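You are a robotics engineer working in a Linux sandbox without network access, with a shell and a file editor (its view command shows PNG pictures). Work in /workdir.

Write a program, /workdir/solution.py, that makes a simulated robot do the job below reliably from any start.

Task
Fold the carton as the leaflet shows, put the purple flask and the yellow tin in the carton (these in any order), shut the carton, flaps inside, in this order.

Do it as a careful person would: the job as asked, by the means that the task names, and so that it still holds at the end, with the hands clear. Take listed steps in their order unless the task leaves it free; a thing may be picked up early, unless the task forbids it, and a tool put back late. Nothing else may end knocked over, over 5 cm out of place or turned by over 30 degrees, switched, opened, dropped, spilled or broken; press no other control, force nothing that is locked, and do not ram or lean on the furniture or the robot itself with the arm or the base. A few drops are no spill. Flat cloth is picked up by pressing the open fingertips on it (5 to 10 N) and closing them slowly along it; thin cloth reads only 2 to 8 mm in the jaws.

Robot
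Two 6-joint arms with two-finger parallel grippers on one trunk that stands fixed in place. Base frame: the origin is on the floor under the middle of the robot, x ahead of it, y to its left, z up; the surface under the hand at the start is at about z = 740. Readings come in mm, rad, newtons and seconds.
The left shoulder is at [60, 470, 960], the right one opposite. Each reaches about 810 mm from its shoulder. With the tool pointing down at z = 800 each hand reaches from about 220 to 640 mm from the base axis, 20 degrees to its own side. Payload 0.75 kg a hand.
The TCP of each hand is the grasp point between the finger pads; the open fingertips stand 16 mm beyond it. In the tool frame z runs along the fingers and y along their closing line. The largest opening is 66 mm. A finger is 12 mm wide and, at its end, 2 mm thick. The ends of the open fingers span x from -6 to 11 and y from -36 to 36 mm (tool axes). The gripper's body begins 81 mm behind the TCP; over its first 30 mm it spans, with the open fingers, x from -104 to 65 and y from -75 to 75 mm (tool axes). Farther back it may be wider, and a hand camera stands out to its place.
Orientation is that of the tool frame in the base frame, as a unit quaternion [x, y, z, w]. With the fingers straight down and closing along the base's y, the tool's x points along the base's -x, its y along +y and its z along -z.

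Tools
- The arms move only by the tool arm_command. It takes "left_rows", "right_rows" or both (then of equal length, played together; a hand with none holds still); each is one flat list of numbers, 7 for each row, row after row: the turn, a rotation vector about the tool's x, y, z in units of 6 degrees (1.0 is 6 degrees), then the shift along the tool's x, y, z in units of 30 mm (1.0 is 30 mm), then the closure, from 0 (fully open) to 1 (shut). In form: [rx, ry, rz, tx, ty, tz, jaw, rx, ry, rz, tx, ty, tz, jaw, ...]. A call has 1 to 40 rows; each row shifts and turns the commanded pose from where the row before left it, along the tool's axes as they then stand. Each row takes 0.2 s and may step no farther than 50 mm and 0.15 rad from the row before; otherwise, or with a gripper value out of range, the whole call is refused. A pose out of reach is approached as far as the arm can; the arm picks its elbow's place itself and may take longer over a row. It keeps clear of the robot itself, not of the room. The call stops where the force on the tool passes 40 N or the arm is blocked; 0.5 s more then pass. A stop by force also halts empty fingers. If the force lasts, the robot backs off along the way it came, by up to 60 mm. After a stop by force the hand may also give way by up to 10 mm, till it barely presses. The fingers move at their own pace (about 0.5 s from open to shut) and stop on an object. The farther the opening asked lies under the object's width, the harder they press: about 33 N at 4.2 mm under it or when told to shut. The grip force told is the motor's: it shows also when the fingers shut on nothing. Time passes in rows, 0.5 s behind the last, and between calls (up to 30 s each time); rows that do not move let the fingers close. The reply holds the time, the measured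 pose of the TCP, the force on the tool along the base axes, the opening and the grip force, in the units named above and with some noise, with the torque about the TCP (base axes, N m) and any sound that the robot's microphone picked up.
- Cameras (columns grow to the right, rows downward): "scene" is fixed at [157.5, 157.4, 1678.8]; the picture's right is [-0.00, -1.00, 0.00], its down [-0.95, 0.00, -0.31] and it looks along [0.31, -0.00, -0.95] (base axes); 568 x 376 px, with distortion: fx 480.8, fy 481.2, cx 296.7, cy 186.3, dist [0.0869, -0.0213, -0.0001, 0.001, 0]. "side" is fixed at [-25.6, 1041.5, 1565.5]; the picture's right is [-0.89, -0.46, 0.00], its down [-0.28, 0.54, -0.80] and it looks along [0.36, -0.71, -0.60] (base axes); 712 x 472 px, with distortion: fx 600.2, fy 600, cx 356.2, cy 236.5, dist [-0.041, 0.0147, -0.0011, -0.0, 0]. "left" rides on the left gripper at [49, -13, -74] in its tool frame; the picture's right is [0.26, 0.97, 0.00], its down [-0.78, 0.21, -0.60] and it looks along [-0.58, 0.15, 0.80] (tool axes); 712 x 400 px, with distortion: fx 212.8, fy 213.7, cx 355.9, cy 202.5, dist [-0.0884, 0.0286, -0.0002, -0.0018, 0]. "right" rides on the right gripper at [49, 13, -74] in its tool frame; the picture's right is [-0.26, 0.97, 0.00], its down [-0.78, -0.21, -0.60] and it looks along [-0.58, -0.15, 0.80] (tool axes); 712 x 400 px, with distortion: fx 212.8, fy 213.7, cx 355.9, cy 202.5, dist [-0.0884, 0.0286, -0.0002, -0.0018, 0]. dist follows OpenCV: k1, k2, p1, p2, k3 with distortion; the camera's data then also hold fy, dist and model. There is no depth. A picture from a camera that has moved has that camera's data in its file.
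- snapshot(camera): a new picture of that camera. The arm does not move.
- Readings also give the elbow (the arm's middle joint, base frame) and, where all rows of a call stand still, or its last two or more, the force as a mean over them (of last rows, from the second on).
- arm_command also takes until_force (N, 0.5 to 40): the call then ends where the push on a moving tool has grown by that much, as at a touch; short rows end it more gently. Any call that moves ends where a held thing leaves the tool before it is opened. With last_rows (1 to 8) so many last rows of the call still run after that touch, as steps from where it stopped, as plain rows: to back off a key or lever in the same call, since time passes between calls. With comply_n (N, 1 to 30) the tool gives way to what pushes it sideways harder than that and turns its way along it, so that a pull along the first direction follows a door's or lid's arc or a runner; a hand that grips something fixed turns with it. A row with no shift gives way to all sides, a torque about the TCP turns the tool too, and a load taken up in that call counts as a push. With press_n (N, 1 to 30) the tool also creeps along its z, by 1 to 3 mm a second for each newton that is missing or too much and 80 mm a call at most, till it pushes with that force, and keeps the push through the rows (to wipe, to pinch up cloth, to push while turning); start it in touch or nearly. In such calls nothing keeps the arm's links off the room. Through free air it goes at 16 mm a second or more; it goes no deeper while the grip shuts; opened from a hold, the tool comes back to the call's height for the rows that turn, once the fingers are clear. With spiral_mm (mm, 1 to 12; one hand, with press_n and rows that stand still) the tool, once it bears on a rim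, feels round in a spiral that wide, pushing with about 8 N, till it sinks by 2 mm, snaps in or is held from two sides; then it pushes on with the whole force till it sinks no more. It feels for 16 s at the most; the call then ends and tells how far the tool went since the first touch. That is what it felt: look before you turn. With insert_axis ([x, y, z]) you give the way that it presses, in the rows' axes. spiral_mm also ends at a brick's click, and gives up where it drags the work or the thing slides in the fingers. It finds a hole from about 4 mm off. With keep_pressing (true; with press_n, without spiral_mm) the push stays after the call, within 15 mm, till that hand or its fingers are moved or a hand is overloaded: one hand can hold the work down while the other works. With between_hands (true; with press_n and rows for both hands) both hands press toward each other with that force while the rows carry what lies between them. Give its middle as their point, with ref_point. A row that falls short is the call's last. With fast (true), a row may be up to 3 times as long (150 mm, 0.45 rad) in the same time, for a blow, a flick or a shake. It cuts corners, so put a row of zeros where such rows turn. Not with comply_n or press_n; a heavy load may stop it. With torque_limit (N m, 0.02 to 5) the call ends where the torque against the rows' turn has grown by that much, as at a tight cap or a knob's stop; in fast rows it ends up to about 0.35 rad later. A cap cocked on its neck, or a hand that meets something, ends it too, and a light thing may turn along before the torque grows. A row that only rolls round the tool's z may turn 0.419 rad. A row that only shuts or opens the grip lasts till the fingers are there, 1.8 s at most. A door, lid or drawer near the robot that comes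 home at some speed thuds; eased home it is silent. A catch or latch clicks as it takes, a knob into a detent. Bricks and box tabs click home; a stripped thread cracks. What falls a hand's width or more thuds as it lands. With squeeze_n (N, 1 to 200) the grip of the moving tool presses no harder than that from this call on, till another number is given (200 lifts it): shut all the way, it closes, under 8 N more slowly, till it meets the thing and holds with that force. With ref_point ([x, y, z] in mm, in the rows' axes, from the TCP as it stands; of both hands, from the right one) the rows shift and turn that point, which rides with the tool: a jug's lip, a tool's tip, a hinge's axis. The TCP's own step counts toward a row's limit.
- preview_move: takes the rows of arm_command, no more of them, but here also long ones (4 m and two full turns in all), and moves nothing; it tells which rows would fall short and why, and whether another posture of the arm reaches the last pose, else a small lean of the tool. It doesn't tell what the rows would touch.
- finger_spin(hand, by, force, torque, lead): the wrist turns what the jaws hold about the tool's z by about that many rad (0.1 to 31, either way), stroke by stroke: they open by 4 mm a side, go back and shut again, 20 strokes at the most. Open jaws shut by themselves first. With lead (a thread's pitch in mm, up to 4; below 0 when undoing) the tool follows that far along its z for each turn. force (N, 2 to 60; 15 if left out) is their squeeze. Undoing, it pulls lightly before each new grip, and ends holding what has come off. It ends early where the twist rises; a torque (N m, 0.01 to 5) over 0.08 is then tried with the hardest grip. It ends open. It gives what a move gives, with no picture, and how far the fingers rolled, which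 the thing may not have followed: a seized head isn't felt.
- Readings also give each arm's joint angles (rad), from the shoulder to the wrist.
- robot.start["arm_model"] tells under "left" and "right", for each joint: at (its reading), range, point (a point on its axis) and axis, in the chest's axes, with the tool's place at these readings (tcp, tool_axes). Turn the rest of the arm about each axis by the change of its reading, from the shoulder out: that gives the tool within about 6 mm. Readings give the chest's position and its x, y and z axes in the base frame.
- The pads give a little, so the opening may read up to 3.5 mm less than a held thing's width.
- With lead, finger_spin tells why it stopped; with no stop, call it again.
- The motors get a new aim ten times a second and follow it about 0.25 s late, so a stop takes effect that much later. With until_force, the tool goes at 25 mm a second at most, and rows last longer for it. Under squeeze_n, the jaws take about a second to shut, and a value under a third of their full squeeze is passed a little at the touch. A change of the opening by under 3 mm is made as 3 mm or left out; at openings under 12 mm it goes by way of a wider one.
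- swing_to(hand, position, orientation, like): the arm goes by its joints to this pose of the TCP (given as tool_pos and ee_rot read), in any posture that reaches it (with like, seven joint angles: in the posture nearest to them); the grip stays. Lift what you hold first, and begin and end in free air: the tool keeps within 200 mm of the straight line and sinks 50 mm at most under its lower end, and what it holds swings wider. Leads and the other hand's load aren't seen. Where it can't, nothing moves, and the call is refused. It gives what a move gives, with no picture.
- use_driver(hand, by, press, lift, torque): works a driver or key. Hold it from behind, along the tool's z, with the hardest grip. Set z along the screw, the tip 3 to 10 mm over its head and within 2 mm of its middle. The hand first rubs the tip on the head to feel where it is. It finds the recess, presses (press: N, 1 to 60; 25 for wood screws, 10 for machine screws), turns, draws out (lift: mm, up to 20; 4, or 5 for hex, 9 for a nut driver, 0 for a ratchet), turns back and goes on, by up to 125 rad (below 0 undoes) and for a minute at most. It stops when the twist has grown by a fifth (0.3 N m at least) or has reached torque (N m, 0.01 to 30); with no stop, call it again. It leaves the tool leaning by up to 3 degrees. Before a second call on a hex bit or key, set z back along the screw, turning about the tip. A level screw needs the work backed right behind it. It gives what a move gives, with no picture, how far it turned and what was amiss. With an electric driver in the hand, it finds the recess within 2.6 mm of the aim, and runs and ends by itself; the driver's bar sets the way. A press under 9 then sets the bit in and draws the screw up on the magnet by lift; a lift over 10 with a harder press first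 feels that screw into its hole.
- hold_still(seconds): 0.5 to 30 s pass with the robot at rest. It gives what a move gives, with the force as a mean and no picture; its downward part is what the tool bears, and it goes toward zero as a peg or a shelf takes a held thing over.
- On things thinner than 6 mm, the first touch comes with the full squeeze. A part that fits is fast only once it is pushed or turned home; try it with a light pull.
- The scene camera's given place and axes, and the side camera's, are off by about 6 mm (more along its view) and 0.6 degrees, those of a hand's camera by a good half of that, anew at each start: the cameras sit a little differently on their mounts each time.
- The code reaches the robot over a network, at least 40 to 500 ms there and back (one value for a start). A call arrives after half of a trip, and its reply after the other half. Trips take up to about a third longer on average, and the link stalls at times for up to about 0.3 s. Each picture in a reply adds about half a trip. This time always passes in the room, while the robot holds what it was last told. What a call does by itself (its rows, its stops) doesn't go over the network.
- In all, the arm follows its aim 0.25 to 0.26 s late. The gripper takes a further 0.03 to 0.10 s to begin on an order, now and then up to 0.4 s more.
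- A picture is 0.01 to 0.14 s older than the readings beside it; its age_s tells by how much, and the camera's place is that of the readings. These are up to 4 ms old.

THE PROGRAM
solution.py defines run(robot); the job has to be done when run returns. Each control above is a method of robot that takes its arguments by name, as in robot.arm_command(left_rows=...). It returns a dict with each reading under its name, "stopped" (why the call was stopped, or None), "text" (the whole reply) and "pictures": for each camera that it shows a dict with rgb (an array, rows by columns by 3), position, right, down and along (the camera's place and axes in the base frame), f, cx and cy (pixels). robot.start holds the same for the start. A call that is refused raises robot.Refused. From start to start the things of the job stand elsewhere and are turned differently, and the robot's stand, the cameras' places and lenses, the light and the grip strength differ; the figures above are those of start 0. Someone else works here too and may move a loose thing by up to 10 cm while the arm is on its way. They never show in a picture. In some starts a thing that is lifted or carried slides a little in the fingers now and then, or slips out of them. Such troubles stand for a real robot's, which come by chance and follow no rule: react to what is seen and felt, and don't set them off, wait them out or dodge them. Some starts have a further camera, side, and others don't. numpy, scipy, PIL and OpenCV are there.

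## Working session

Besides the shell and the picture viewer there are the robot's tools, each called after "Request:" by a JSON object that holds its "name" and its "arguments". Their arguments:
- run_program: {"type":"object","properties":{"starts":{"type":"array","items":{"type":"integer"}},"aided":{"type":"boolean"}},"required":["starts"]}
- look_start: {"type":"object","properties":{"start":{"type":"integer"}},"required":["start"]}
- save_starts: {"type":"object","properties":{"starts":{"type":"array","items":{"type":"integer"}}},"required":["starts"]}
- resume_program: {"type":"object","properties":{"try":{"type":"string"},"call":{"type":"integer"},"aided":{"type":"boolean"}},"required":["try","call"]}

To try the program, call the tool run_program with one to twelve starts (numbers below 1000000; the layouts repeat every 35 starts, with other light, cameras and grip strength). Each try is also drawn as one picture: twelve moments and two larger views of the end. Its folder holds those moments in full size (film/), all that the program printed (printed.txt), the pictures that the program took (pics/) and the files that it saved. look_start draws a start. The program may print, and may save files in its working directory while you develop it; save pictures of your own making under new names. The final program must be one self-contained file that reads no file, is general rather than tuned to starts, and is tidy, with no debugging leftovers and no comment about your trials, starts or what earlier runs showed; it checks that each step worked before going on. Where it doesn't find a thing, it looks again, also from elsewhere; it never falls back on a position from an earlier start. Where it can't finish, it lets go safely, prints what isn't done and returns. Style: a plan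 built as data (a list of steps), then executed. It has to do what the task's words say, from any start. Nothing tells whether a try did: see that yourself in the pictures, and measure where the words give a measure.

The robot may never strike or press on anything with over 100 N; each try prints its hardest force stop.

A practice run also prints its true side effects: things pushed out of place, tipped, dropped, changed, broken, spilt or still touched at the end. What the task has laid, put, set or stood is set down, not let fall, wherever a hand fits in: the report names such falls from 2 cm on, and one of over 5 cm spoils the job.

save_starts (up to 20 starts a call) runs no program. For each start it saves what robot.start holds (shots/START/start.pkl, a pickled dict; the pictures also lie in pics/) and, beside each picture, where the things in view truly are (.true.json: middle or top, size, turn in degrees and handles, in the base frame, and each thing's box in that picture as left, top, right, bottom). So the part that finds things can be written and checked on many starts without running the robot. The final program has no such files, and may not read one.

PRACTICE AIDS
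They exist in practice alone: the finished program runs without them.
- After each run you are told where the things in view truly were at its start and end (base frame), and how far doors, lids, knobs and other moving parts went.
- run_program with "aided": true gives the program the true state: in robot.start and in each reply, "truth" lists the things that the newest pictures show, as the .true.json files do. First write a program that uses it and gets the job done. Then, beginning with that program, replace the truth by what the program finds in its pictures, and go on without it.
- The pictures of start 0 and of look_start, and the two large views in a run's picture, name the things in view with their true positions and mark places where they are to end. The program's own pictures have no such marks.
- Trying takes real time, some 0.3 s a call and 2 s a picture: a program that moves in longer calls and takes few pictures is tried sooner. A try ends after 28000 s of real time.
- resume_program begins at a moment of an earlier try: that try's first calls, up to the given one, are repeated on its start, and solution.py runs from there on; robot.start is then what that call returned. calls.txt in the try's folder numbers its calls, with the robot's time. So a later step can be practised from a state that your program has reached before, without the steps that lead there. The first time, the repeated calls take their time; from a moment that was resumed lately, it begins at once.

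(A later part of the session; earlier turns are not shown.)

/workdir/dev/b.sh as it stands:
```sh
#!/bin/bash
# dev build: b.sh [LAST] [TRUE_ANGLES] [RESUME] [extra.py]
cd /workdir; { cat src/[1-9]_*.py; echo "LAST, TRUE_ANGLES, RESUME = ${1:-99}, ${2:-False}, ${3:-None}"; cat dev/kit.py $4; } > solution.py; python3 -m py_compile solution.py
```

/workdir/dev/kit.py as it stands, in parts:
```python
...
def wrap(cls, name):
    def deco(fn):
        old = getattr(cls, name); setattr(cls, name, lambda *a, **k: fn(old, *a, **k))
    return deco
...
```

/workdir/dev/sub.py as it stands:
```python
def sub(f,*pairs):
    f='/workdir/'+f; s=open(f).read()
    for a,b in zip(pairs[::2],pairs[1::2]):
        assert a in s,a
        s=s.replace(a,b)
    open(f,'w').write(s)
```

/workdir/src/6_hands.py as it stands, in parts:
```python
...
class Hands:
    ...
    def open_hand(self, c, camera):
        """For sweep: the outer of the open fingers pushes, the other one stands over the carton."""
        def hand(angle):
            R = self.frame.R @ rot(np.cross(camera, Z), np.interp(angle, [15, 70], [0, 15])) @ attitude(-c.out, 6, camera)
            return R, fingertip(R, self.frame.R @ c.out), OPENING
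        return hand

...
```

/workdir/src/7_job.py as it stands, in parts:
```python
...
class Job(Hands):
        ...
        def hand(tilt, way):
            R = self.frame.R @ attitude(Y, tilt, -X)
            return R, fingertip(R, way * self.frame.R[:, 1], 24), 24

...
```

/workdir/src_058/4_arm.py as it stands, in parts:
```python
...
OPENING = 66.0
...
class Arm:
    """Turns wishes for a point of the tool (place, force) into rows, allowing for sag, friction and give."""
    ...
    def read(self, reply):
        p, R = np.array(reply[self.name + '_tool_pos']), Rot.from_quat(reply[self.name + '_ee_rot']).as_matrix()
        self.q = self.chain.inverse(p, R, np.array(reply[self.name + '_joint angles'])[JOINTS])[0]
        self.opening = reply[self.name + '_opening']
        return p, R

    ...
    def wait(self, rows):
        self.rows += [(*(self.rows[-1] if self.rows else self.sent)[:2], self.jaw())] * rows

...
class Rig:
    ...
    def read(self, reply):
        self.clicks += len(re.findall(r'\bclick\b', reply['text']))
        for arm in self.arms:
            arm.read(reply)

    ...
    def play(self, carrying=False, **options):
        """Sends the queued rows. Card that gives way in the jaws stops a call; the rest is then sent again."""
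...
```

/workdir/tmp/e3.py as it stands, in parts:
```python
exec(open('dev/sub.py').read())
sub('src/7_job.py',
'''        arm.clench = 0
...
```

Request:
{"name": "resume_program", "arguments": {"try": "059_start9", "call": 65, "aided": true}}

```text
start 9: the program ran to its end; ended at 703 s after 165 calls; force stops 2, the hardest at 40 N; side effects: none; picture: runs/066_start9/film.png
truly, at the start (base frame, mm): carton middle [447.0, 53.0, 741.0], turned -3.0 degrees; purple flask middle [513.0, -157.0, 753.0], turned 30.0 degrees; carton inside top [447.0, 55.0, 743.0], turned -3.0 degrees; yellow tin middle [638.0, 87.0, 753.0], turned -114.0 degrees; purple t-shirt middle [484.0, 659.0, 758.0], its own corners (two of the hem, then the upper outer ends) [[267.0, 773.0, 742.0], [317.0, 477.0, 742.0], [582.0, 414.0, 743.0], [599.0, 803.0, 748.0]], the middle of its top edge [651.0, 667.0, 747.0], 34% lying open; large gear middle [325.0, -315.0, 752.0], turned 90.0 degrees; carton left front ear middle [342.0, -35.0, 741.0], turned to 0.0 degrees (shut 90.0, open 0.0); carton inner wall middle [439.0, -84.0, 741.0], turned to 0.0 degrees (shut 90.0, open 0.0); carton wall top middle [440.0, -62.0, 741.0], turned to 0.0 degrees (shut 90.0, open 0.0); carton front wall middle [442.0, -40.0, 741.0], turned to -0.0 degrees (shut 90.0, open 0.0); battery cell middle [450.0, -322.0, 752.0], turned -90.0 degrees; blue gear middle [325.0, -395.0, 750.0], turned 90.0 degrees; orange roller middle [422.0, -390.0, 755.0], turned 180.0 degrees; carton left side middle [347.0, 59.0, 741.0], turned to 0.0 degrees (shut 90.0, open 0.0); carton right front ear middle [542.0, -47.0, 741.0], turned to 0.0 degrees (shut 90.0, open 0.0); orange roller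 middle [476.0, -390.0, 755.0], turned 0.0 degrees
truly, at the end (base frame, mm): carton middle [342.0, 29.0, 741.0], turned 0.0 degrees; purple flask middle [538.0, -164.0, 753.0], turned 0.0 degrees; carton inside top [342.0, 30.0, 743.0], turned 0.0 degrees; yellow tin middle [638.0, 87.0, 753.0], turned -114.0 degrees; brass pinion middle [325.0, -460.0, 750.0], turned 90.0 degrees; blue gear middle [325.0, -395.0, 750.0], turned 90.0 degrees; orange roller middle [422.0, -390.0, 755.0], turned 180.0 degrees; orange roller middle [476.0, -390.0, 755.0], turned 0.0 degrees; speed knob middle [325.0, -625.0, 750.0], turned 90.0 degrees; large gear middle [325.0, -315.0, 752.0], turned 90.0 degrees; turntable base middle [489.0, -545.0, 764.0], turned -90.0 degrees; battery cell middle [450.0, -322.0, 752.0], turned -90.0 degrees; carton lid flap middle [340.0, 294.0, 742.0], turned to 0.2 degrees (shut 90.0, open 0.0); orange roller middle [534.0, -390.0, 755.0], turned 180.0 degrees; parts board middle [505.0, -350.0, 743.0], turned -90.0 degrees; purple t-shirt middle [484.0, 659.0, 758.0], its own corners (two of the hem, then the upper outer ends) [[267.0, 773.0, 742.0], [317.0, 477.0, 742.0], [582.0, 414.0, 743.0], [599.0, 803.0, 748.0]], the middle of its top edge [651.0, 667.0, 747.0], 34% lying open
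truly, parts that move: carton left front ear turns from 90 (shut) to 0 (open) degrees: 0 at the start, -26.6 to 156.4 on the way, 89.5 at the end; carton inner wall turns from 90 (shut) to 0 (open) degrees: 0 at the start, -0.7 to 96.2 on the way, 94.2 at the end; carton wall top turns from 90 (shut) to 0 (open) degrees: 0 at the start, -0.1 to 112 on the way, 84.6 at the end; carton front wall turns from 90 (shut) to 0 (open) degrees: -0 at the start, -0.1 to 92.3 on the way, 89.2 at the end; carton left side turns from 90 (shut) to 0 (open) degrees: 0 at the start, 0 to 145.5 on the way, 88.5 at the end; carton right front ear turns from 90 (shut) to 0 (open) degrees: 0 at the start, -25.8 to 156.8 on the way, 89.5 at the end; carton lid flap turns from 90 (shut) to 0 (open) degrees: 0 at the start, 0 to 0.2 on the way, 0.2 at the end; carton back wall turns from 90 (shut) to 0 (open) degrees: -0 at the start, -0.5 to 0.3 on the way, 0 at the end
Trouble with "fold up the near side": a move was cut short: stopped in row 2 (right hand): the force on the tool passed its limit at 40 N (the readings are from after the stop); the commanded pose is now the measured one
Trouble with "raise the front wall and roll it over the ears": a move was cut short: stopped in row 4 (right hand): the force on the tool passed its limit at 40 N (the readings are from after the stop); the commanded pose is now the measured one
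ok to 12
END carton=342,29,741,0,0 pflask=538,-164,753,0,0 ytin=638,87,753,-114,0 nfear=90 inner=94 top=85 front=89 nside=88 ffear=90 nbear=78 fbear=90 fside=88 [89.2 84.6 94.2] tab -66.23 1.68
```

```bash
cd /workdir; for s in 065_start5 066_start9; do dev/S $s 4 9 | grep -E "STEP|held|measure|side=|>>" | cut -c1-200; W=200 dev/S $s 11 13 | sed -n 6,40p; done
```

```text
66 0s STEP 4 fold up the far side
75 190s   r(59 -28 3) e(-3 -3 1) F(-6 2 -21) o54.9/47  fside=31 
76 191s   r(110 -30 19) e(-16 -5 -6) F(-57 -72 47) o46.9/66  carton=303,-39,741,-2,0 fside=12 
76 191s   >> Trouble with "fold up the far side": a move was cut short: stopped in row 2 (left hand): the force on the tool passed its limit at 40 N (the readings are fro
84 211s   measure far side 10.5 true 12
89 237s   l(-18 26 3) e(0 1 -0) F(3 -1 -19) o66.0/66 r(61 -24 22) e(1 1 7) F(0 6 -17) o65.7/66  carton=300,-40,741,-4,0 ffear=-6 fbear=-6 fside=138 
90 243s   held ffear=-22 fbear=-22 fside=144
91 247s   l(-18 27 3) e(0 2 -0) F(1 -3 -20) o66.0/66 r(94 -25 71) e(2 -0 1) F(-1 -0 0) o65.7/66  ffear=-8 fbear=-8 fside=84 
94 263s   measure far side 85.5 true 84
95 267s STEP 5 slide the carton to where its near side is in reach
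102 296s STEP 6 fold up the near side
111 321s   r(-118 -24 2) e(1 1 2) F(3 1 -21) o52.2/50  nside=2 
113 328s   r(-66 -23 4) e(2 2 1) F(7 -0 -20) o49.8/42  nside=33 PEAK31
114 333s   r(-126 -24 24) e(-1 1 -1) F(0 -1 1) o66.0/66  carton=365,-38,741,1,0 nside=13 
116 340s   l(20 26 3) e(-0 2 1) F(-2 -3 -21) o66.0/66 r(-62 -22 20) e(-2 3 5) F(6 1 -12) o66.0/66  nbear=-9 nside=140 nfear=-10 
117 346s   held nbear=-26 nside=146 nfear=-27
118 350s   l(20 26 3) e(-0 2 0) F(1 -4 -21) o66.0/66 r(-93 -23 70) e(-1 2 -0) F(1 -0 -0) o66.0/66  nbear=-11 nside=85 nfear=-11 
121 366s   measure near side 84.0 true 85
122 370s STEP 7 turn in the back ears
127 389s   l(73 60 23) e(3 2 1) F(2 -4 -4) o11.2/13  fbear=157 fside=86 
128 395s   held 
129 400s   l(-56 105 97) e(-1 0 2) F(1 -1 -2) o20.1/20  fbear=92 fside=78 
131 406s   l(-70 61 22) e(-0 2 0) F(2 -5 -4) o12.5/13  nbear=152 nside=93 
132 412s   held 
134 429s   l(-0 69 136) e(-0 -2 1) F(1 -1 -3) o65.6/66  nbear=90 nside=82 
135 429s   measure far back ear 93.0 true 92
135 429s   measure near back ear 87.0 true 90
136 434s STEP 8 turn in the front ears
141 453s   r(71 -59 23) e(1 -0 1) F(-0 1 -0) o13.9/13  ffear=150 fside=84 
142 459s   held ffear=157 fside=86
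143 464s   r(-56 -104 93) e(-1 1 -2) F(-0 -3 4) o20.1/20  ffear=92 fside=79 
145 470s   r(-70 -58 21) e(-0 0 -1) F(1 1 -0) o12.5/13  nside=91 nfear=154 
146 476s   held 
148 493s   r(-0 -68 137) e(-0 3 2) F(1 1 -3) o66.0/66  nside=80 nfear=91 
149 493s   measure far front ear 93.0 true 92
149 493s   measure near front ear 91.5 true 91
150 497s STEP 9 slide the carton to where its front is in reach
181 614s   r(-2 -72 29) e(-2 4 1) F(-2 -3 4) o44.2/44  ffear=106 top=61 front=93 nfear=106 
182 616s   r(-5 -73 26) e(-5 3 -2) F(-0 -3 5) o38.6/37  ffear=104 fside=80 nfear=104 
183 618s   r(-4 -72 30) e(-4 3 2) F(2 -0 -7) o31.1/31  carton=295,-1,741,0,0 inner=30 top=57 
184 619s   r(-2 -72 36) e(-2 4 9) F(4 5 -19) o30.0/29  inner=40 nside=82 PEAK35
185 621s   r(-2 -72 33) e(-2 4 11) F(3 6 -21) o29.1/29  ffear=98 inner=71 top=46 fside=82 nfear=98 PEAK37
186 622s   r(-3 -73 14) e(-3 4 -0) F(1 1 -5) o28.6/29  ffear=93 inner=53 top=93 nside=90 fside=90 front=91 nfear=93 
187 624s   r(-3 -73 12) e(-3 4 -0) F(1 0 -1) o25.3/25  inner=57 top=96 [89.7 95.7 56.8] tab -49.27 4.68 
188 625s   r(-3 -73 12) e(-3 4 5) F(3 2 -7) o23.1/21  nfear=92 [90.0 96.3 58.0] tab -50.35 3.94 
189 627s   r(-3 -53 11) e(-3 13 5) F(1 -8 -5) o20.7/17  ffear=91 inner=76 top=85 nfear=90 [89.8 84.8 75.7] tab -54.19 3.81 
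190 629s   r(-3 -58 12) e(-3 7 6) F(2 -4 -9) o15.3/14  inner=99 top=71 nside=87 fside=87 [90.3 71.1 99.2] tab -60.88 3.65 
191 631s    ! arm_command heard: click, click
191 631s    ! arm_command stopped in row 2 (right hand): the held thing left the tool; the commanded pose is now the measured one
194 635s   r(-4 -64 4) e(-4 2 -2) F(2 -2 -3) o11.7/11  top=82 [89.5 81.8 98.7] tab -67.41 1.96 
195 637s   r(-4 -64 4) e(-4 2 -2) F(2 -4 -2) o10.1/8   [90.7 81.2 99.4] tab -67.48 1.89 
196 640s   r(-3 -64 4) e(-3 2 -2) F(1 -3 -2) o11.6/11  inner=97 [89.4 83.2 97.4] tab -67.46 1.80 
197 642s   r(-3 -64 4) e(-3 2 -2) F(1 -4 0) o15.5/14   [89.4 83.3 97.3] tab -67.45 1.79 
199 659s   r(-0 -59 137) e(-0 1 1) F(0 -1 -1) o66.0/66  inner=96 front=89 [89.2 83.3 95.5] tab -66.25 1.83 
200 659s   look right (300.1 -7.6 -0.6) err(5.1 -6.6 -0.6) 68/0 tw(0.2 -0.0 0.1)
200 659s   measure front 90.0 true 89
201 664s     [89.2 83.3 95.5] tab -66.25 1.83 
201 664s   >> ok to 12
201 664s     [89.2 83.3 95.5] tab -66.25 1.83 
202 664s   >> END carton=295,-1,741,0,0 pflask=543,77,753,-21,0 ytin=536,-194,753,82,0 ffear=90 inner=96 top=83 nbear=90 fbear=92 nside=88 fside=88 front=89 nfear=90 [89.2 83.3 95.5] tab -66.25 1.83
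65 0s STEP 4 fold up the far side
75 180s   l(60 30 2) e(-4 5 -0) F(-4 -3 -22) o53.1/46  fside=32 
76 184s   l(126 26 25) e(0 1 -0) F(-2 1 2) o65.7/66  carton=343,66,741,-1,0 fside=12 
78 192s   l(62 24 21) e(2 -1 6) F(-3 -1 -10) o65.7/66 r(-19 -26 3) e(-3 -0 -0) F(4 1 -19) o66.0/66  ffear=-8 fbear=-8 fside=139 
79 197s   held ffear=-26 fbear=-26 fside=145
80 201s   l(94 27 73) e(2 2 3) F(-0 -1 -2) o65.7/66 r(-19 -26 3) e(-3 -0 -0) F(2 4 -21) o66.0/66  ffear=-10 fbear=-10 fside=84 
83 216s   measure far side 87.0 true 84
84 220s STEP 5 slide the carton to where its near side is in reach
91 248s STEP 6 fold up the near side
100 272s   l(-119 26 0) e(1 1 0) F(1 1 -15) o55.2/50  nside=2 
101 277s   l(-63 26 2) e(1 1 -1) F(6 1 -17) o52.5/45  nside=32 
102 278s   l(-111 26 18) e(14 1 -7) F(17 -32 -152) o45.6/66  carton=393,57,741,-1,0 nside=13 
102 278s   >> Trouble with "fold up the near side": a move was cut short: stopped in row 2 (right hand): the force on the tool passed its limit at 40 N (the readings are 
110 296s   measure near side 7.5 true 13
119 323s   l(-118 27 0) e(1 2 0) F(3 -2 -20) o52.5/50  nside=15 
121 329s   l(-65 26 2) e(2 1 -1) F(6 -1 -20) o48.3/42  carton=396,53,741,-1,0 nside=47 PEAK30
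122 334s   l(-124 25 25) e(1 0 0) F(-1 0 0) o65.7/66  nside=22 
124 341s   l(-64 24 17) e(-3 -1 2) F(7 -3 -11) o66.0/66 r(19 -29 2) e(-1 -2 -1) F(-2 3 -20) o66.0/66  nfear=-10 nside=140 nbear=-10 
125 347s   held nfear=-27 nside=146 nbear=-26
126 350s   l(-92 25 69) e(1 0 -1) F(-1 1 2) o65.7/66 r(20 -29 2) e(-0 -2 -1) F(2 4 -21) o66.0/66  nfear=-11 nside=84 nbear=-11 
129 366s   measure near side 87.0 true 84
130 370s STEP 7 turn in the back ears
136 394s   held carton=397,51,741,-1,0 fbear=155 fside=87
137 398s   l(-52 106 95) e(3 1 -0) F(-2 0 1) o20.1/20  fbear=90 fside=79 
139 404s   l(-68 65 20) e(2 7 -2) F(1 -8 -4) o13.8/13  nside=93 nbear=133 
140 410s   held carton=397,49,741,0,0
142 426s   l(1 69 134) e(1 -2 -1) F(-3 3 3) o66.0/66  nside=83 nbear=78 
143 426s   measure far back ear 91.5 true 90
143 426s   measure near back ear 76.5 true 78
144 431s STEP 8 turn in the front ears
149 450s   r(74 -61 22) e(4 -2 0) F(2 4 -4) o10.8/13  ffear=156 fside=84 
150 455s   held carton=396,51,741,0,0
151 460s   r(-54 -104 94) e(1 1 -1) F(-2 -2 2) o20.1/20  ffear=91 fside=78 
153 466s   r(-71 -59 21) e(-2 -1 -1) F(1 2 -0) o10.8/13  nfear=156 nside=93 
154 472s   held 
156 489s   r(1 -71 138) e(1 0 3) F(1 1 -3) o65.7/66  nfear=92 nside=82 
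157 489s   measure far front ear 93.0 true 91
157 489s   measure near front ear 93.0 true 92
158 493s STEP 9 slide the carton to where its front is in reach
188 606s   r(0 -72 30) e(0 3 2) F(0 4 -1) o47.1/44  carton=341,16,741,1,0 nfear=103 top=58 front=92 ffear=104 
189 607s   r(-2 -73 27) e(-2 3 -1) F(0 2 -1) o36.9/37  nfear=101 top=61 
190 608s   r(-1 -74 31) e(-1 2 3) F(2 4 -11) o32.4/31  nfear=107 inner=20 top=62 fside=82 
191 610s   r(0 -73 36) e(0 3 9) F(2 5 -17) o28.5/29  inner=29 PEAK32
192 612s    ! arm_command stopped in row 4 (right hand): the force on the tool passed its limit at 40 N (the readings are from after the stop); the commanded pose is now the measured one
192 612s   r(1 -73 39) e(1 3 16) F(5 8 -25) o29.4/29  nfear=104 inner=40 top=61 nside=84 fside=84 
192 612s   >> Trouble with "raise the front wall and roll it over the ears": a move was cut short: stopped in row 4 (right hand): the force on the tool passed its limit at 40 N (the readings are from 
195 615s   l(1 43 2) e(-0 0 0) F(2 -3 -1) o27.9/28 r(3 -71 41) e(1 1 3) F(1 2 -4) o39.6/40  carton=341,24,741,1,0 nfear=91 inner=24 top=76 front=84 ffear=91 
197 624s    carton=340,29,741,1,0 
198 624s   look scene (334.3 26.7 0.9) err(-5.7 -2.3 -0.1) 184/52 tw(0.0 0.0 0.0)
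198 624s   spot scene carton (334.3 26.7 0.9) err(-5.7 -2.3 -0.1)
199 629s   r(0 -58 134) e(0 2 -1) F(-1 -2 1) o65.7/66  nfear=88 inner=19 top=64 front=52 ffear=88 
200 629s   look right (334.8 26.5 1.0) err(-5.2 -2.5 0.0) 63/0 tw(-0.1 0.2 0.1)
200 629s   measure front 54.0 true 52
202 640s   l(-1 40 50) e(-1 -0 -0) F(-0 1 1) o17.7/18   
203 640s   look left (334.9 27.6 1.2) err(-5.1 -1.4 0.2) 37/0 tw(-0.1 -0.1 -0.1)
204 646s   l(-1 42 2) e(-1 2 -1) F(2 -4 -22) o17.7/18 r(1 -165 45) e(1 0 0) F(0 1 0) o65.7/66   
205 646s   look right (331.4 29.2 0.1) err(-7.6 -0.8 -0.9) 54/1 tw(1.0 0.3 0.8)
206 653s   r(1 -73 31) e(1 2 3) F(-0 5 -2) o43.8/44  nfear=97 top=62 front=91 ffear=96 
207 654s   r(-2 -75 27) e(-2 1 -1) F(-0 2 -0) o37.5/37  carton=339,31,741,1,0 nfear=93 front=89 ffear=93 
208 656s   r(-2 -76 25) e(-2 -1 -3) F(-1 1 -3) o31.5/31  inner=26 top=78 nside=86 fside=86 
209 658s   r(-3 -75 23) e(-3 1 -4) F(0 1 -5) o28.5/29  inner=31 top=94 nside=89 ffear=92 fside=89 
210 659s   r(-2 -75 19) e(-2 1 -3) F(0 2 -6) o29.1/29  inner=40 top=98 
211 660s   r(-1 -75 14) e(-1 2 0) F(-0 2 -5) o29.7/29  nfear=91 inner=46 
212 663s    ! arm_command stopped in row 4 (right hand): the held thing left the tool; the commanded pose is now the measured one
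213 663s    ! swing_to stopped (right hand): the held thing left the tool; the commanded pose is now the measured one
215 665s   r(-0 -74 14) e(-0 3 2) F(-0 1 -3) o24.3/25  inner=54 ffear=90 [89.9 97.7 53.5] tab -48.52 4.77 
216 666s   r(0 -72 13) e(0 5 6) F(1 2 -6) o22.5/21  nfear=90 inner=56 [89.9 97.8 56.4] tab -50.31 3.83 
217 668s   r(1 -58 13) e(1 7 7) F(0 -3 -7) o21.9/17  carton=341,25,741,1,0 inner=67 top=90 [90.6 89.7 67.2] tab -51.87 3.79 
218 670s   r(1 -60 13) e(1 6 7) F(1 -2 -8) o20.1/14  nfear=93 inner=78 top=83 front=91 ffear=93 [90.8 82.7 77.6] tab -54.04 3.76 
219 672s   r(1 -60 13) e(1 6 7) F(1 -1 -8) o20.1/11   [90.8 82.6 77.8] tab -54.11 3.75 
220 674s   r(1 -60 13) e(1 6 7) F(1 -0 -9) o19.8/8   [90.8 82.2 78.4] tab -54.24 3.76 
221 676s    ! arm_command heard: click, click
221 676s    ! arm_command stopped in row 4 (right hand): the held thing left the tool; the commanded pose is now the measured one
224 679s   r(1 -66 4) e(1 -1 -2) F(-0 -2 -2) o11.4/11  carton=342,29,741,0,0 nfear=90 inner=96 top=84 ffear=90 [89.7 84.5 96.2] tab -67.50 1.61 
```

```bash
cd /workdir; W=260 dev/S 065_start5 4 5 | head -24; W=260 dev/S 066_start9 6 7 | head -22; W=260 dev/S 059_start5 4 5 | head -20; grep -n "^7[3-7]\b" runs/065_start5/calls.txt | cut -c1-300
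```

```text
66 0s STEP 4 fold up the far side
67 168s   l(-23 25 49) e(-3 0 -1) F(2 -2 0) o65.5/66  carton=307,-39,742,-1,0 pflask=543,77,753,-21,0 ytin=536,-194,753,82,0 
68 168s   look left (312.4 -45.2 -1.8) err(5.4 -6.2 -0.8) 92/0 tw(-0.1 0.3 -0.4)
69 176s   l(-20 26 3) e(-0 1 0) F(1 -4 -22) o65.5/66 r(124 -25 26) e(-1 -0 1) F(0 -0 0) o65.6/66   
70 176s   look right (311.3 -44.8 -1.8) err(4.3 -6.8 -0.8) 74/0 tw(0.4 -0.1 0.1)
71 181s   r(119 -26 1) e(-0 -1 1) F(-5 -1 -15) o64.4/63   
72 182s   r(119 -27 0) e(-1 -2 0) F(-4 -0 -16) o61.0/60   
73 183s   r(119 -27 1) e(-1 -2 1) F(-5 -1 -15) o57.4/56   
74 185s   r(118 -27 1) e(-1 -2 1) F(-3 1 -17) o57.3/53  carton=305,-38,741,-2,0 
75 190s   r(59 -28 3) e(-3 -3 1) F(-6 2 -21) o54.9/47  fside=31 
76 191s    ! arm_command stopped in row 2 (left hand): the force on the tool passed its limit at 40 N (the readings are from after the stop); the commanded pose is now the measured one
76 191s   r(110 -30 19) e(-16 -5 -6) F(-57 -72 47) o46.9/66  carton=303,-39,741,-2,0 fside=12 
76 191s   >> Trouble with "fold up the far side": a move was cut short: stopped in row 2 (left hand): the force on the tool passed its limit at 40 N (the readings are from after the stop); the commanded pose is now the measured one
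79 194s   l(-23 26 4) e(-0 -0 0) F(1 -3 -1) o65.5/66 r(119 -29 24) e(-0 1 1) F(2 2 -4) o56.7/57   
82 206s   look scene (307.1 -44.2 -3.0) err(5.1 -5.2 -0.0) 205/0 tw(0.0 0.0 0.0)
82 206s   spot scene carton (307.1 -44.2 -3.0) err(5.1 -5.2 -0.0)
83 211s   r(1 2 136) e(1 2 1) F(-0 -0 -1) o65.7/66   
84 211s   look right (307.0 -44.2 -3.0) err(5.0 -5.2 0.0) 85/0 tw(0.1 -0.1 -0.1)
84 211s   measure far side 10.5 true 12
85 221s   l(-20 23 52) e(0 -2 2) F(-2 5 3) o65.5/66   
86 221s   look left (307.4 -45.1 -3.4) err(5.4 -6.1 -0.4) 92/0 tw(-0.2 0.5 -0.8)
87 230s   l(-20 27 3) e(0 2 -0) F(2 -7 -22) o65.4/66 r(125 -24 26) e(-1 1 1) F(1 1 -2) o65.7/66  carton=301,-38,741,-3,0 
88 230s   look right (306.0 -45.0 -3.1) err(5.0 -7.0 -0.1) 73/0 tw(0.6 -0.0 0.3)
89 237s   l(-18 26 3) e(0 1 -0) F(3 -1 -19) o66.0/66 r(61 -24 22) e(1 1 7) F(0 6 -17) o65.7/66  carton=300,-40,741,-4,0 ffear=-6 fbear=-6 fside=138 
91 248s STEP 6 fold up the near side
92 254s   r(20 -25 48) e(0 0 -2) F(0 0 1) o66.0/66   
93 254s   look right (385.5 54.4 0.2) err(-5.5 -3.6 0.2) 139/9 tw(0.0 0.1 -0.2)
94 263s   l(-125 24 25) e(1 -1 0) F(-0 -0 -1) o66.0/66 r(22 -26 2) e(2 -1 -0) F(-2 -2 -18) o66.0/66   
95 263s   look left (384.3 55.7 0.1) err(-5.7 -1.3 0.1) 124/0 tw(0.3 -0.5 0.5)
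96 267s   l(-121 26 -1) e(-1 1 -1) F(5 -1 -18) o63.3/63   
97 268s   l(-121 26 -1) e(-1 1 -1) F(4 -0 -17) o60.0/60   
98 269s   l(-120 26 -1) e(-1 1 -1) F(4 0 -16) o57.6/56   
99 271s   l(-119 26 -0) e(1 1 -0) F(2 2 -14) o55.5/53   
100 272s   l(-119 26 0) e(1 1 0) F(1 1 -15) o55.2/50  nside=2 
101 277s   l(-63 26 2) e(1 1 -1) F(6 1 -17) o52.5/45  nside=32 
102 278s    ! arm_command stopped in row 2 (right hand): the force on the tool passed its limit at 40 N (the readings are from after the stop); the commanded pose is now the measured one
102 278s   l(-111 26 18) e(14 1 -7) F(17 -32 -152) o45.6/66  carton=393,57,741,-1,0 nside=13 
102 278s   >> Trouble with "fold up the near side": a move was cut short: stopped in row 2 (right hand): the force on the tool passed its limit at 40 N (the readings are from after the stop); the commanded pose is now the measured one
105 281s   l(-119 26 22) e(2 -0 1) F(-1 0 -1) o55.2/56 r(26 -28 4) e(0 -0 0) F(1 2 -1) o66.0/66  carton=397,55,741,-1,0 
108 292s   look scene (392.8 53.2 -0.2) err(-4.2 -1.8 0.8) 288/0 tw(0.0 0.0 0.0)
108 292s   spot scene carton (392.8 53.2 -0.2) err(-4.2 -1.8 0.8)
109 296s   l(2 -1 136) e(2 -1 1) F(-0 -0 -2) o66.0/66   
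110 296s   look left (391.0 53.1 -0.5) err(-6.0 -1.9 0.5) 91/0 tw(0.4 0.3 -0.3)
110 296s   measure near side 7.5 true 13
111 305s   r(18 -24 50) e(-2 1 0) F(-1 -3 1) o66.0/66   
112 305s   look right (391.1 52.6 -0.5) err(-5.9 -2.4 0.5) 142/17 tw(0.3 -0.0 -0.5)
66 161s STEP 4 fold up the far side
67 168s   l(-23 25 49) e(-3 0 -1) F(2 -2 0) o65.5/66   
68 168s   look left (312.5 -46.3 -1.9) err(5.5 -7.3 -0.9) 94/0 tw(0.0 0.2 -0.1)
69 177s   l(-23 25 4) e(-3 0 1) F(1 -1 -21) o65.5/66 r(125 -25 26) e(-1 -0 1) F(1 1 -2) o65.6/66   
70 177s   look right (310.9 -45.1 -1.8) err(3.9 -6.1 -0.8) 76/0 tw(0.4 -0.4 0.1)
71 181s   r(120 -26 1) e(0 -1 1) F(-5 -1 -16) o64.4/63   
72 182s   r(119 -27 1) e(-1 -2 1) F(-4 0 -17) o61.1/60   
73 184s   r(118 -27 1) e(-1 -2 1) F(-4 -0 -16) o57.5/56  carton=305,-39,741,-2,0 
74 185s   r(118 -27 1) e(-2 -2 1) F(-3 1 -17) o57.4/53   
75 190s   r(59 -28 3) e(-3 -3 1) F(-5 2 -21) o55.0/47  fside=31 
76 195s   r(126 -25 27) e(1 -0 2) F(-1 -0 0) o66.0/66  carton=302,-39,741,-2,0 fside=12 
77 195s   look right (307.3 -45.9 -2.8) err(5.3 -6.9 -0.8) 73/0 tw(0.7 0.1 0.3)
78 202s   l(-21 24 3) e(-6 -0 0) F(6 -3 -21) o65.8/66 r(62 -25 22) e(-0 -0 5) F(-2 3 -11) o66.0/66  ffear=-6 fbear=-6 fside=138 
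79 208s   held ffear=-19 fbear=-19 fside=143
80 212s   l(-21 25 3) e(-6 0 1) F(4 -4 -21) o65.8/66 r(96 -26 70) e(2 -1 0) F(-2 -1 2) o66.0/66  ffear=-6 fbear=-6 fside=83 
82 228s   r(-1 0 136) e(-1 0 1) F(1 1 -1) o66.0/66   
83 228s   look right (307.9 -45.1 -3.0) err(4.9 -5.1 0.0) 83/0 tw(-0.1 -0.1 -0.1)
83 228s   measure far side 84.0 true 83
84 233s STEP 5 slide the carton to where its near side is in reach
73:73 183.4 s arm_command
74:74 184.8 s arm_command
75:75 190.0 s arm_command
76:76 191.0 s arm_command
77:77 191.9 s swing_to
```

```bash
cd /workdir; diff src_058/6_hands.py src/6_hands.py; grep -c "40 N" runs/059_start*/log.txt; ls runs/059_start5; grep -n "force=-6" runs/059_start5/*.py
```

```text
5,6c5,6
< class Crease(namedtuple('Crease', 'name point out width stiff curl', defaults=(4.5, 0))):
<     """A point of a crease and the panel beyond it; stiff is the push at its edge per 100 degrees, curl a strip between."""
---
> class Crease(namedtuple('Crease', 'name point out width stiff', defaults=(4.5,))):
>     """A point of a crease and the panel beyond it; stiff is the push at its edge per 100 degrees."""
14c14
<         return self.point + Z * HALF + self.curl * self.axes(angle / 2)[0] + along * reach - across * HALF
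---
>         return self.point + Z * HALF + along * reach - across * HALF
84c84
<     def inspect(self, spot, names, camera=None, high=135):
---
>     def inspect(self, spot, names, camera=None):
90c90
<         return [self.eyes.measure(view, name, high=high) for name in names]
---
>         return [self.eyes.measure(view, name) for name in names]
128c128
<             for angle in range(0, peak + 1, 6):
---
>             for angle in np.linspace(0, peak, peak // 6 + 1):
134a135,136
>         arm.to(force=-6 * Z)
>         arm.wait(1)
136c138
<         arm.to(gap=OPENING, force=-6 * Z, rows=3)
---
>         arm.to(gap=OPENING, rows=4)
154c156
<                 self.angles[c.name] = .63 * (peak - 12)
---
>                 self.angles[c.name] = 12
166c168
<             arm.to(f(P), *hand(angle), force=f.R @ force * (last > first), step=6)
---
>             arm.to(f(P), *hand(angle), force=f.R @ force * (last > first), step=6, rows=6 if angle == first < last else 1)
170a173
>         peak += 8 * (first > 30)
173c176
<         arm.to(f(c.outside(0, c.width + 4) + Z), step=3)
---
>         arm.to(f(c.outside(0, c.width + 4) + Z), step=2)
194c197
<             return R, fingertip(R, -self.frame.R @ c.out, 6), 3
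---
>             return R, TIP, 0
runs/059_start0/log.txt:0
runs/059_start1/log.txt:0
runs/059_start2/log.txt:0
runs/059_start3/log.txt:0
runs/059_start4/log.txt:0
runs/059_start5/log.txt:0
runs/059_start6/log.txt:0
runs/059_start9/log.txt:6
calls.txt
film
film.png
log.txt
pics
printed.txt
solution.py
start.pkl
state0.pkl
state1.pkl
state10.pkl
state11.pkl
state12.pkl
state2.pkl
state3.pkl
state4.pkl
state5.pkl
state6.pkl
state7.pkl
state8.pkl
state9.pkl
views.pkl
896:        arm.to(force=-6 * Z)
1398:        right.to(force=-6 * Z)
```

```bash
cd /workdir; diff runs/059_start5/solution.py runs/065_start5/solution.py | head -150; sed -n 885,905p runs/059_start5/solution.py; grep -h "40 N" runs/05[0-8]*/log.txt | grep -v Trouble | cut -c1-120 | head -20
```

```text
1223c1223
<         self.overbend(arm, c, self.open_hand(c, camera), 143)
---
>         self.overbend(arm, c, self.open_hand(c, camera), 150)
1246a1247,1251
>     def astride(self, tilt, gap, way=-1):
>         """The right hand's pose for the front wall, with the outer finger or the inner one as its point."""
>         R = self.frame.R @ attitude(Y, tilt, -X)
>         return R, fingertip(R, way * self.frame.R[:, 1], gap), gap
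> 
1249,1254c1254
<         arm, wall = self.right, Crease('front', -74 * Y, -Y, 38)
< 
<         def hand(tilt, gap):
<             R = self.frame.R @ attitude(Y, tilt, -X)
<             return R, fingertip(R, -self.frame.R[:, 1], gap), gap
< 
---
>         arm, wall, hand = self.right, Crease('front', -74 * Y, -Y, 38), self.astride
1271,1272c1271
<                                               (14, -3, 29, 4, 7), (6, -3, 29, 4, 3), (6, -3, 20, 3, 1), (6, -3, 14, 3, 1),
<                                               (6, -3, 10, 3, 1)):
---
>                                               (14, -3, 29, 4, 7), (12, -3, 25, 3, 3), (7, -3, 21, 3, 1)):
1275,1277c1274,1286
<         arm.clench = 0
<         arm.wait(6)
<         self.rig.play()
---
>         self.seat_tabs()
> 
>     def seat_tabs(self):
>         """Squeezes the inner wall's foot outward with a fingertip till the tabs drop, and lets the wall go."""
>         arm, f = self.right, self.frame
>         for tilt in (-9, -13, -6):
>             for gap in (17, 14, 11, 8, 11, 14):
>                 arm.clench = gap
>                 arm.to(f(0, -65.7, 6), *self.astride(tilt, max(gap, 12), 1), force=f.R @ [0, -2, -3], rows=2)
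>                 arm.wait(4)
>                 self.rig.play()
>             if self.rig.clicks >= 2:
>                 break
1279,1281c1288,1289
<         for gap in (14, 20, 30):
<             arm.to(gap=gap, force=[0, 0, 0], rows=3)
<             self.rig.play()
---
>         for gap in (20, 30):
>             arm.to(f(0, -79.5, 7), *self.astride(-6, gap), force=[0, 0, 0], rows=3)
1284c1292
<         self.angles.update(front=88, top=80, inner=95)
---
>         self.angles.update(front=89, top=82, inner=96)
1539c1547
< LAST, TRUE_ANGLES, RESUME = 99, False, None
---
> LAST, TRUE_ANGLES, RESUME = 11, False, ('059',4)
1543c1551,1552
< import pickle, glob, time, traceback
---
> import pickle, glob, time, traceback, os
> if RESUME and '_' not in RESUME[0]: RESUME = (RESUME[0] + '_' + os.getcwd().split('_')[-1], RESUME[1])
1659a1669,1676
> _changes = Spy.changes
> def changes(s):
>     c = _changes(s)
>     if STEP in (11, 12) and 'top' in s.truth:
>         a = np.cumsum([s.truth[k]['now'] for k in ('front', 'top', 'inner')])
>         if a[2] > 240: c += ' [%.1f %.1f %.1f] tab %.2f %.2f' % (*[s.truth[k]['now'] for k in ('front', 'top', 'inner')], -74 - (np.array([38, 7, 38.5]) * cos(a)).sum(), 1.4 + (np.array([38, 7, 38.5]) * sin(a)).sum())
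>     return c
> Spy.changes = changes
                break
        if gripped:
            pin, lead = c.outside(0, c.width - arm.opening) + Z * THICK, .8 * k - 2.8
            arm.clench = arm.opening - 10
            for angle in np.linspace(0, peak, peak // 6 + 1):
                v = c.outside(angle, c.width) - pin
                roll = math.degrees(math.atan2(v[2], v @ c.out)) + .4 * (angle == 0) + lead
                arm.to(f(pin), *hand(roll, np.linalg.norm(v), -out), force=-20 * Z - 8 * out, rows=2)
            arm.wait(10)
            self.rig.play()
            gripped = arm.opening > arm.clench + 1.5
        arm.to(force=-6 * Z)
        arm.wait(1)
        arm.clench = OPENING
        arm.to(gap=OPENING, rows=4)
        arm.to(edge + 5 * out + (4 + c.width * sin(peak)) * Z, force=[0, 0, 0], tip=hand(0, OPENING, out)[1])
        arm.to(edge + 6 * out + 25 * Z, *hand(-5, OPENING, out))
        arm.wait(2)
        self.rig.play(squeeze_n=200)
        return gripped

94 267s    ! arm_command stops so far: 1, the hardest at 40 N
94 267s    ! arm_command stopped in row 4 (right hand): the force on the tool passed its limit at 40 N (the readings are
95 268s    ! swing_to stops so far: 1, the hardest at 40 N
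96 268s    ! swing_to stops so far: 1, the hardest at 40 N
97 270s    ! arm_command stops so far: 1, the hardest at 40 N
98 279s    ! arm_command stops so far: 1, the hardest at 40 N
99 281s    ! arm_command stops so far: 1, the hardest at 40 N
101 288s    ! arm_command stops so far: 1, the hardest at 40 N
103 297s    ! arm_command stops so far: 1, the hardest at 40 N
105 301s    ! arm_command stops so far: 1, the hardest at 40 N
106 302s    ! arm_command stops so far: 1, the hardest at 40 N
107 303s    ! arm_command stops so far: 1, the hardest at 40 N
108 308s    ! arm_command stops so far: 1, the hardest at 40 N
109 312s    ! arm_command stops so far: 1, the hardest at 40 N
111 318s    ! arm_command stops so far: 1, the hardest at 40 N
112 324s    ! hold_still stops so far: 1, the hardest at 40 N
113 328s    ! arm_command stops so far: 1, the hardest at 40 N
114 336s    ! arm_command stops so far: 1, the hardest at 40 N
115 343s    ! arm_command stops so far: 1, the hardest at 40 N
117 347s    ! arm_command stops so far: 1, the hardest at 40 N
```

```bash
cd /workdir; python3 - <<'E'
exec(open('dev/sub.py').read())
sub('src/7_job.py', "self.open_hand(c, camera), 150)", "self.open_hand(c, camera), 143)")
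sub('src/6_hands.py', '''        arm.to(force=-6 * Z)
        arm.wait(1)
        arm.clench = OPENING
        arm.to(gap=OPENING, rows=4)
''','''        arm.clench = OPENING
        arm.to(gap=min(arm.opening + 3, OPENING), force=-6 * Z, rows=4)
        arm.to(gap=OPENING, rows=4)
''', '''        arm.to(edge + 6 * out + 25 * Z, *hand(-5, OPENING, out))
        arm.wait(2)
''','''        self.rig.play()
        arm.to(edge + 6 * out + 25 * Z, *hand(-5, OPENING, out))
        arm.wait(2)
''')
E
cat > tmp/fine.py <<'E'
@wrap(Hands, 'turn_ear')
def _(old, job, arm, *a):
    to = Arm.to
    def fine(self, *b, **k): to(self, *b, **k); job.rig.play()
    Arm.to = fine
    try: old(job, arm, *a)
    finally: Arm.to = to
E
dev/b.sh 7 False "('059',7)" tmp/fine.py
```

```text
(no output)
```

Request:
{"name": "resume_program", "arguments": {"try": "059_start9", "call": 129, "aided": true}}

```text
start 9: the program ran to its end; ended at 468 s after 63 calls; force stops 1, the hardest at 40 N; side effects: none; picture: runs/067_start9/film.png
truly, at the start (base frame, mm): carton middle [447.0, 53.0, 741.0], turned -3.0 degrees; purple flask middle [513.0, -157.0, 753.0], turned 30.0 degrees; carton inside top [447.0, 55.0, 743.0], turned -3.0 degrees; yellow tin middle [638.0, 87.0, 753.0], turned -114.0 degrees; purple t-shirt middle [484.0, 659.0, 758.0], its own corners (two of the hem, then the upper outer ends) [[267.0, 773.0, 742.0], [317.0, 477.0, 742.0], [582.0, 414.0, 743.0], [599.0, 803.0, 748.0]], the middle of its top edge [651.0, 667.0, 747.0], 34% lying open; large gear middle [325.0, -315.0, 752.0], turned 90.0 degrees; carton left front ear middle [342.0, -35.0, 741.0], turned to 0.0 degrees (shut 90.0, open 0.0); carton inner wall middle [439.0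, -84.0, 741.0], turned to 0.0 degrees (shut 90.0, open 0.0); carton wall top middle [440.0, -62.0, 741.0], turned to 0.0 degrees (shut 90.0, open 0.0); carton front wall middle [442.0, -40.0, 741.0], turned to -0.0 degrees (shut 90.0, open 0.0); battery cell middle [450.0, -322.0, 752.0], turned -90.0 degrees; blue gear middle [325.0, -395.0, 750.0], turned 90.0 degrees; orange roller middle [422.0, -390.0, 755.0], turned 180.0 degrees; carton left side middle [347.0, 59.0, 741.0], turned to 0.0 degrees (shut 90.0, open 0.0); carton right front ear middle [542.0, -47.0, 741.0], turned to 0.0 degrees (shut 90.0, open 0.0); orange roller middle [476.0, -390.0, 755.0], turned 0.0 degrees
truly, at the end (base frame, mm): carton middle [388.0, 51.0, 741.0], turned 0.0 degrees; purple flask middle [538.0, -164.0, 753.0], turned 0.0 degrees; carton inside top [388.0, 53.0, 743.0], turned 0.0 degrees; yellow tin middle [638.0, 87.0, 753.0], turned -114.0 degrees; brass pinion middle [325.0, -460.0, 750.0], turned 90.0 degrees; blue gear middle [325.0, -395.0, 750.0], turned 90.0 degrees; orange roller middle [422.0, -390.0, 755.0], turned 180.0 degrees; orange roller middle [476.0, -390.0, 755.0], turned 0.0 degrees; speed knob middle [325.0, -625.0, 750.0], turned 90.0 degrees; large gear middle [325.0, -315.0, 752.0], turned 90.0 degrees; carton lid flap middle [388.0, 316.0, 742.0], turned to 0.2 degrees (shut 90.0, open 0.0); turntable base middle [489.0, -545.0, 764.0], turned -90.0 degrees; battery cell middle [450.0, -322.0, 752.0], turned -90.0 degrees; orange roller middle [534.0, -390.0, 755.0], turned 180.0 degrees; parts board middle [505.0, -350.0, 743.0], turned -90.0 degrees; purple t-shirt middle [484.0, 659.0, 758.0], its own corners (two of the hem, then the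 upper outer ends) [[267.0, 773.0, 742.0], [317.0, 477.0, 742.0], [582.0, 414.0, 743.0], [599.0, 803.0, 748.0]], the middle of its top edge [651.0, 667.0, 747.0], 34% lying open
truly, parts that move: carton left front ear turns from 90 (shut) to 0 (open) degrees: 0 at the start, -19.1 to 0.2 on the way, -5.9 at the end; carton inner wall turns from 90 (shut) to 0 (open) degrees: 0 at the start, 0 to 0.1 on the way, 0 at the end; carton wall top turns from 90 (shut) to 0 (open) degrees: 0 at the start, -0.1 to 0 on the way, -0.1 at the end; carton front wall turns from 90 (shut) to 0 (open) degrees: -0 at the start, -0 to 0.3 on the way, 0.1 at the end; carton left side turns from 90 (shut) to 0 (open) degrees: 0 at the start, 0 to 142.8 on the way, 80.3 at the end; carton right front ear turns from 90 (shut) to 0 (open) degrees: 0 at the start, -18.3 to 0 on the way, -4.8 at the end; carton lid flap turns from 90 (shut) to 0 (open) degrees: 0.2 at the start, 0.2 to 0.2 on the way, 0.2 at the end; carton right side turns from 90 (shut) to 0 (open) degrees: 0 at the start, 0 to 142.6 on the way, 80 at the end
ok to 8
END carton=388,51,741,0,0 pflask=538,-164,753,0,0 ytin=638,87,753,-114,0 nfear=-6 nside=80 ffear=-5 nbear=91 fbear=88 fside=80
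```

```bash
cd /workdir; W=200 dev/S 067 7 8 | cut -c1-120
```

```text
129 0s STEP 7 turn in the back ears
130 373s   r(-0 -3 49) e(-0 2 -1) F(-1 -4 3) o54.0/54  carton=389,54,741,0,0 pflask=538,-164,753,0,0 ytin=638,87,753,-11
131 373s   look right (383.2 53.3 -0.1) err(-5.8 -0.7 -0.1) 96/19 tw(-0.3 0.0 -0.2)
132 380s   l(56 104 94) e(1 -1 -1) F(-2 2 3) o19.8/20 r(0 -6 2) e(0 -1 -1) F(-0 0 -20) o54.0/54   
133 380s   look left (383.5 52.5 -0.0) err(-4.5 -0.5 -0.0) 95/0 tw(-0.3 0.3 -0.6)
134 383s   l(107 106 62) e(-1 1 -0) F(1 -1 0) o19.8/20   
135 384s   l(107 107 20) e(-1 2 -2) F(-1 0 2) o19.8/20   
136 385s   l(95 106 22) e(-1 1 -0) F(1 -1 -1) o19.8/20  carton=388,52,741,0,0 
137 386s   l(91 106 22) e(1 1 0) F(0 -1 -1) o19.8/21  fbear=1 
138 387s   l(86 106 23) e(1 2 1) F(-0 -1 -1) o22.5/22  fbear=10 
139 388s   l(83 105 23) e(4 3 1) F(-1 -2 -1) o22.5/23  fbear=14 fside=85 
140 389s   l(77 101 23) e(2 3 1) F(-0 -2 -1) o25.5/25  fbear=24 fside=89 
141 390s   l(73 97 23) e(2 2 1) F(-0 -2 -1) o25.5/26  fbear=35 
142 391s   l(70 93 23) e(3 2 1) F(-1 -1 0) o25.8/27  fbear=45 
143 392s   l(68 87 22) e(2 1 0) F(-1 -0 0) o28.8/28  fbear=61 fside=87 
144 393s   l(66 84 21) e(2 2 -1) F(-2 1 2) o28.5/29  fbear=71 
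145 394s   l(66 79 22) e(2 2 -0) F(-0 -1 0) o28.5/30  fbear=84 
146 395s   l(64 75 21) e(1 2 -1) F(1 -2 -1) o31.5/31  fbear=98 fside=81 
147 396s   l(63 72 21) e(0 2 -1) F(0 -2 -0) o31.5/31  fbear=107 
148 398s   l(64 68 21) e(1 2 -1) F(0 -1 -0) o26.7/26  fbear=117 
149 399s   l(67 66 21) e(2 3 -1) F(-0 -2 -0) o20.7/21  fbear=125 fside=79 
150 400s   l(70 64 21) e(3 4 -1) F(0 -3 -1) o13.2/15  fbear=142 fside=86 
151 401s   l(71 61 21) e(1 3 -1) F(1 -3 -1) o12.9/13  fbear=148 
152 406s   held fbear=150
153 408s   l(65 62 21) e(-1 1 -1) F(-0 0 1) o16.2/16  fbear=138 fside=88 
154 408s   l(63 65 22) e(-1 -0 0) F(-0 1 1) o25.2/25  fbear=122 fside=80 
155 410s   l(61 69 22) e(-2 -0 -0) F(1 0 0) o31.2/31  fbear=110 
156 411s   l(61 70 22) e(-2 0 -0) F(1 -0 0) o31.2/31   
157 412s   l(62 76 21) e(-1 -0 -1) F(1 0 0) o31.2/31  fbear=93 
158 412s   l(63 80 22) e(-1 -0 -0) F(1 -0 -1) o31.2/29  fbear=88 
159 414s   l(64 80 81) e(-0 -0 1) F(0 -1 -1) o31.2/29   
160 416s   l(-55 104 95) e(-0 -1 0) F(-0 1 1) o20.1/20   
161 416s   look left (382.1 51.5 0.0) err(-4.9 0.5 0.0) 79/1 tw(0.4 0.1 0.2)
162 418s   l(-108 104 63) e(0 -1 1) F(1 -1 -4) o20.1/20   
163 420s   l(-109 106 21) e(-1 1 -1) F(-1 2 4) o20.1/20   
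164 420s   l(-97 106 20) e(-1 1 -2) F(-1 3 5) o20.1/20  nbear=-4 
165 421s   l(-91 106 21) e(-1 1 -1) F(-1 1 2) o20.1/21  nbear=6 
166 423s   l(-84 105 21) e(0 2 -1) F(-1 -0 2) o23.1/22  nside=88 nbear=13 
167 423s   l(-80 103 21) e(-1 2 -1) F(-0 -1 1) o23.1/23  nbear=22 
168 424s   l(-76 100 21) e(-1 2 -1) F(-1 -0 2) o23.1/25  nbear=32 
169 426s   l(-70 97 20) e(1 2 -2) F(-2 0 3) o26.1/26  nside=90 nbear=43 
170 426s   l(-68 93 21) e(-0 2 -1) F(-1 1 3) o26.1/27  nside=88 nbear=53 
171 428s   l(-65 88 21) e(1 1 -1) F(1 -2 -3) o29.1/28  nbear=65 
172 429s   l(-65 84 20) e(-0 2 -2) F(0 -1 0) o29.1/29  nbear=73 
173 429s   l(-65 80 21) e(-1 2 -1) F(1 -2 -1) o29.1/30  nside=85 nbear=84 
174 431s   l(-63 74 21) e(0 1 -1) F(0 -1 0) o32.1/31  nside=81 nbear=98 
175 432s   l(-62 71 20) e(1 1 -2) F(-0 -1 1) o32.1/31  nbear=107 
176 433s   l(-64 67 20) e(-0 1 -2) F(-0 -0 2) o26.1/26  nbear=116 
177 434s   l(-65 64 19) e(-0 2 -3) F(-0 0 3) o21.3/21  carton=387,50,741,0,0 nside=86 nbear=126 
178 435s   l(-69 62 20) e(-2 1 -2) F(1 -1 1) o15.0/15  nside=90 nbear=143 
179 437s   l(-71 60 21) e(-1 2 -1) F(1 -2 -1) o11.1/13  nside=93 nbear=154 
180 442s   held 
181 444s   l(-69 62 22) e(-3 1 -0) F(2 -2 -1) o16.2/16  nside=88 nbear=141 
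182 444s   l(-64 65 22) e(-1 -0 -0) F(0 0 0) o25.2/25  nside=82 nbear=122 
183 446s   l(-64 70 22) e(-1 0 -0) F(0 -0 0) o31.2/31  nside=80 nbear=109 
184 447s   l(-64 70 22) e(-1 0 0) F(0 0 1) o31.2/31   
185 448s   l(-65 76 22) e(-1 -0 -0) F(-0 2 3) o31.2/31  nbear=94 
186 448s   l(-65 80 21) e(-1 -0 -1) F(0 1 2) o31.2/29  nbear=91 
187 450s   l(-63 80 80) e(1 -0 -0) F(-0 1 1) o31.2/29   
189 464s   l(1 70 136) e(1 -1 1) F(-0 0 -1) o66.0/66   
190 464s   look left (381.7 49.2 -0.1) err(-6.3 -1.8 -0.1) 161/0 tw(0.4 0.4 -0.0)
190 464s   measure far back ear 88.5 true 88
190 464s   measure near back ear 91.5 true 91
191 467s   >> ok to 8
192 467s   >> END carton=388,51,741,0,0 pflask=538,-164,753,0,0 ytin=638,87,753,-114,0 nfear=-6 nside=80 ffear=-5 nbear=
```

```bash
cd /workdir; grep "!" runs/067_start9/log.txt; grep -v "arm_command$\|snapshot\|hold_still" runs/067_start9/calls.txt | head; cat runs/067_start9/printed.txt; sed -n 1,3p runs/067_start9/calls.txt; wc -l runs/067_start9/calls.txt; dev/S 059_start9 0 8 | grep "!"
```

```text
1 0.9 s swing_to
2 1.7 s swing_to
77 181.7 s swing_to
78 182.5 s swing_to
ok to 8
END carton=388,51,741,0,0 pflask=538,-164,753,0,0 ytin=638,87,753,-114,0 nfear=-6 nside=80 ffear=-5 nbear=91 fbear=88 fside=80
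1 0.9 s swing_to
2 1.7 s swing_to
3 7.2 s arm_command
192 runs/067_start9/calls.txt
76 181s    ! arm_command stopped in row 2 (right hand): the force on the tool passed its limit at 40 N (the readings are from after the stop); the commanded pose is now t
```

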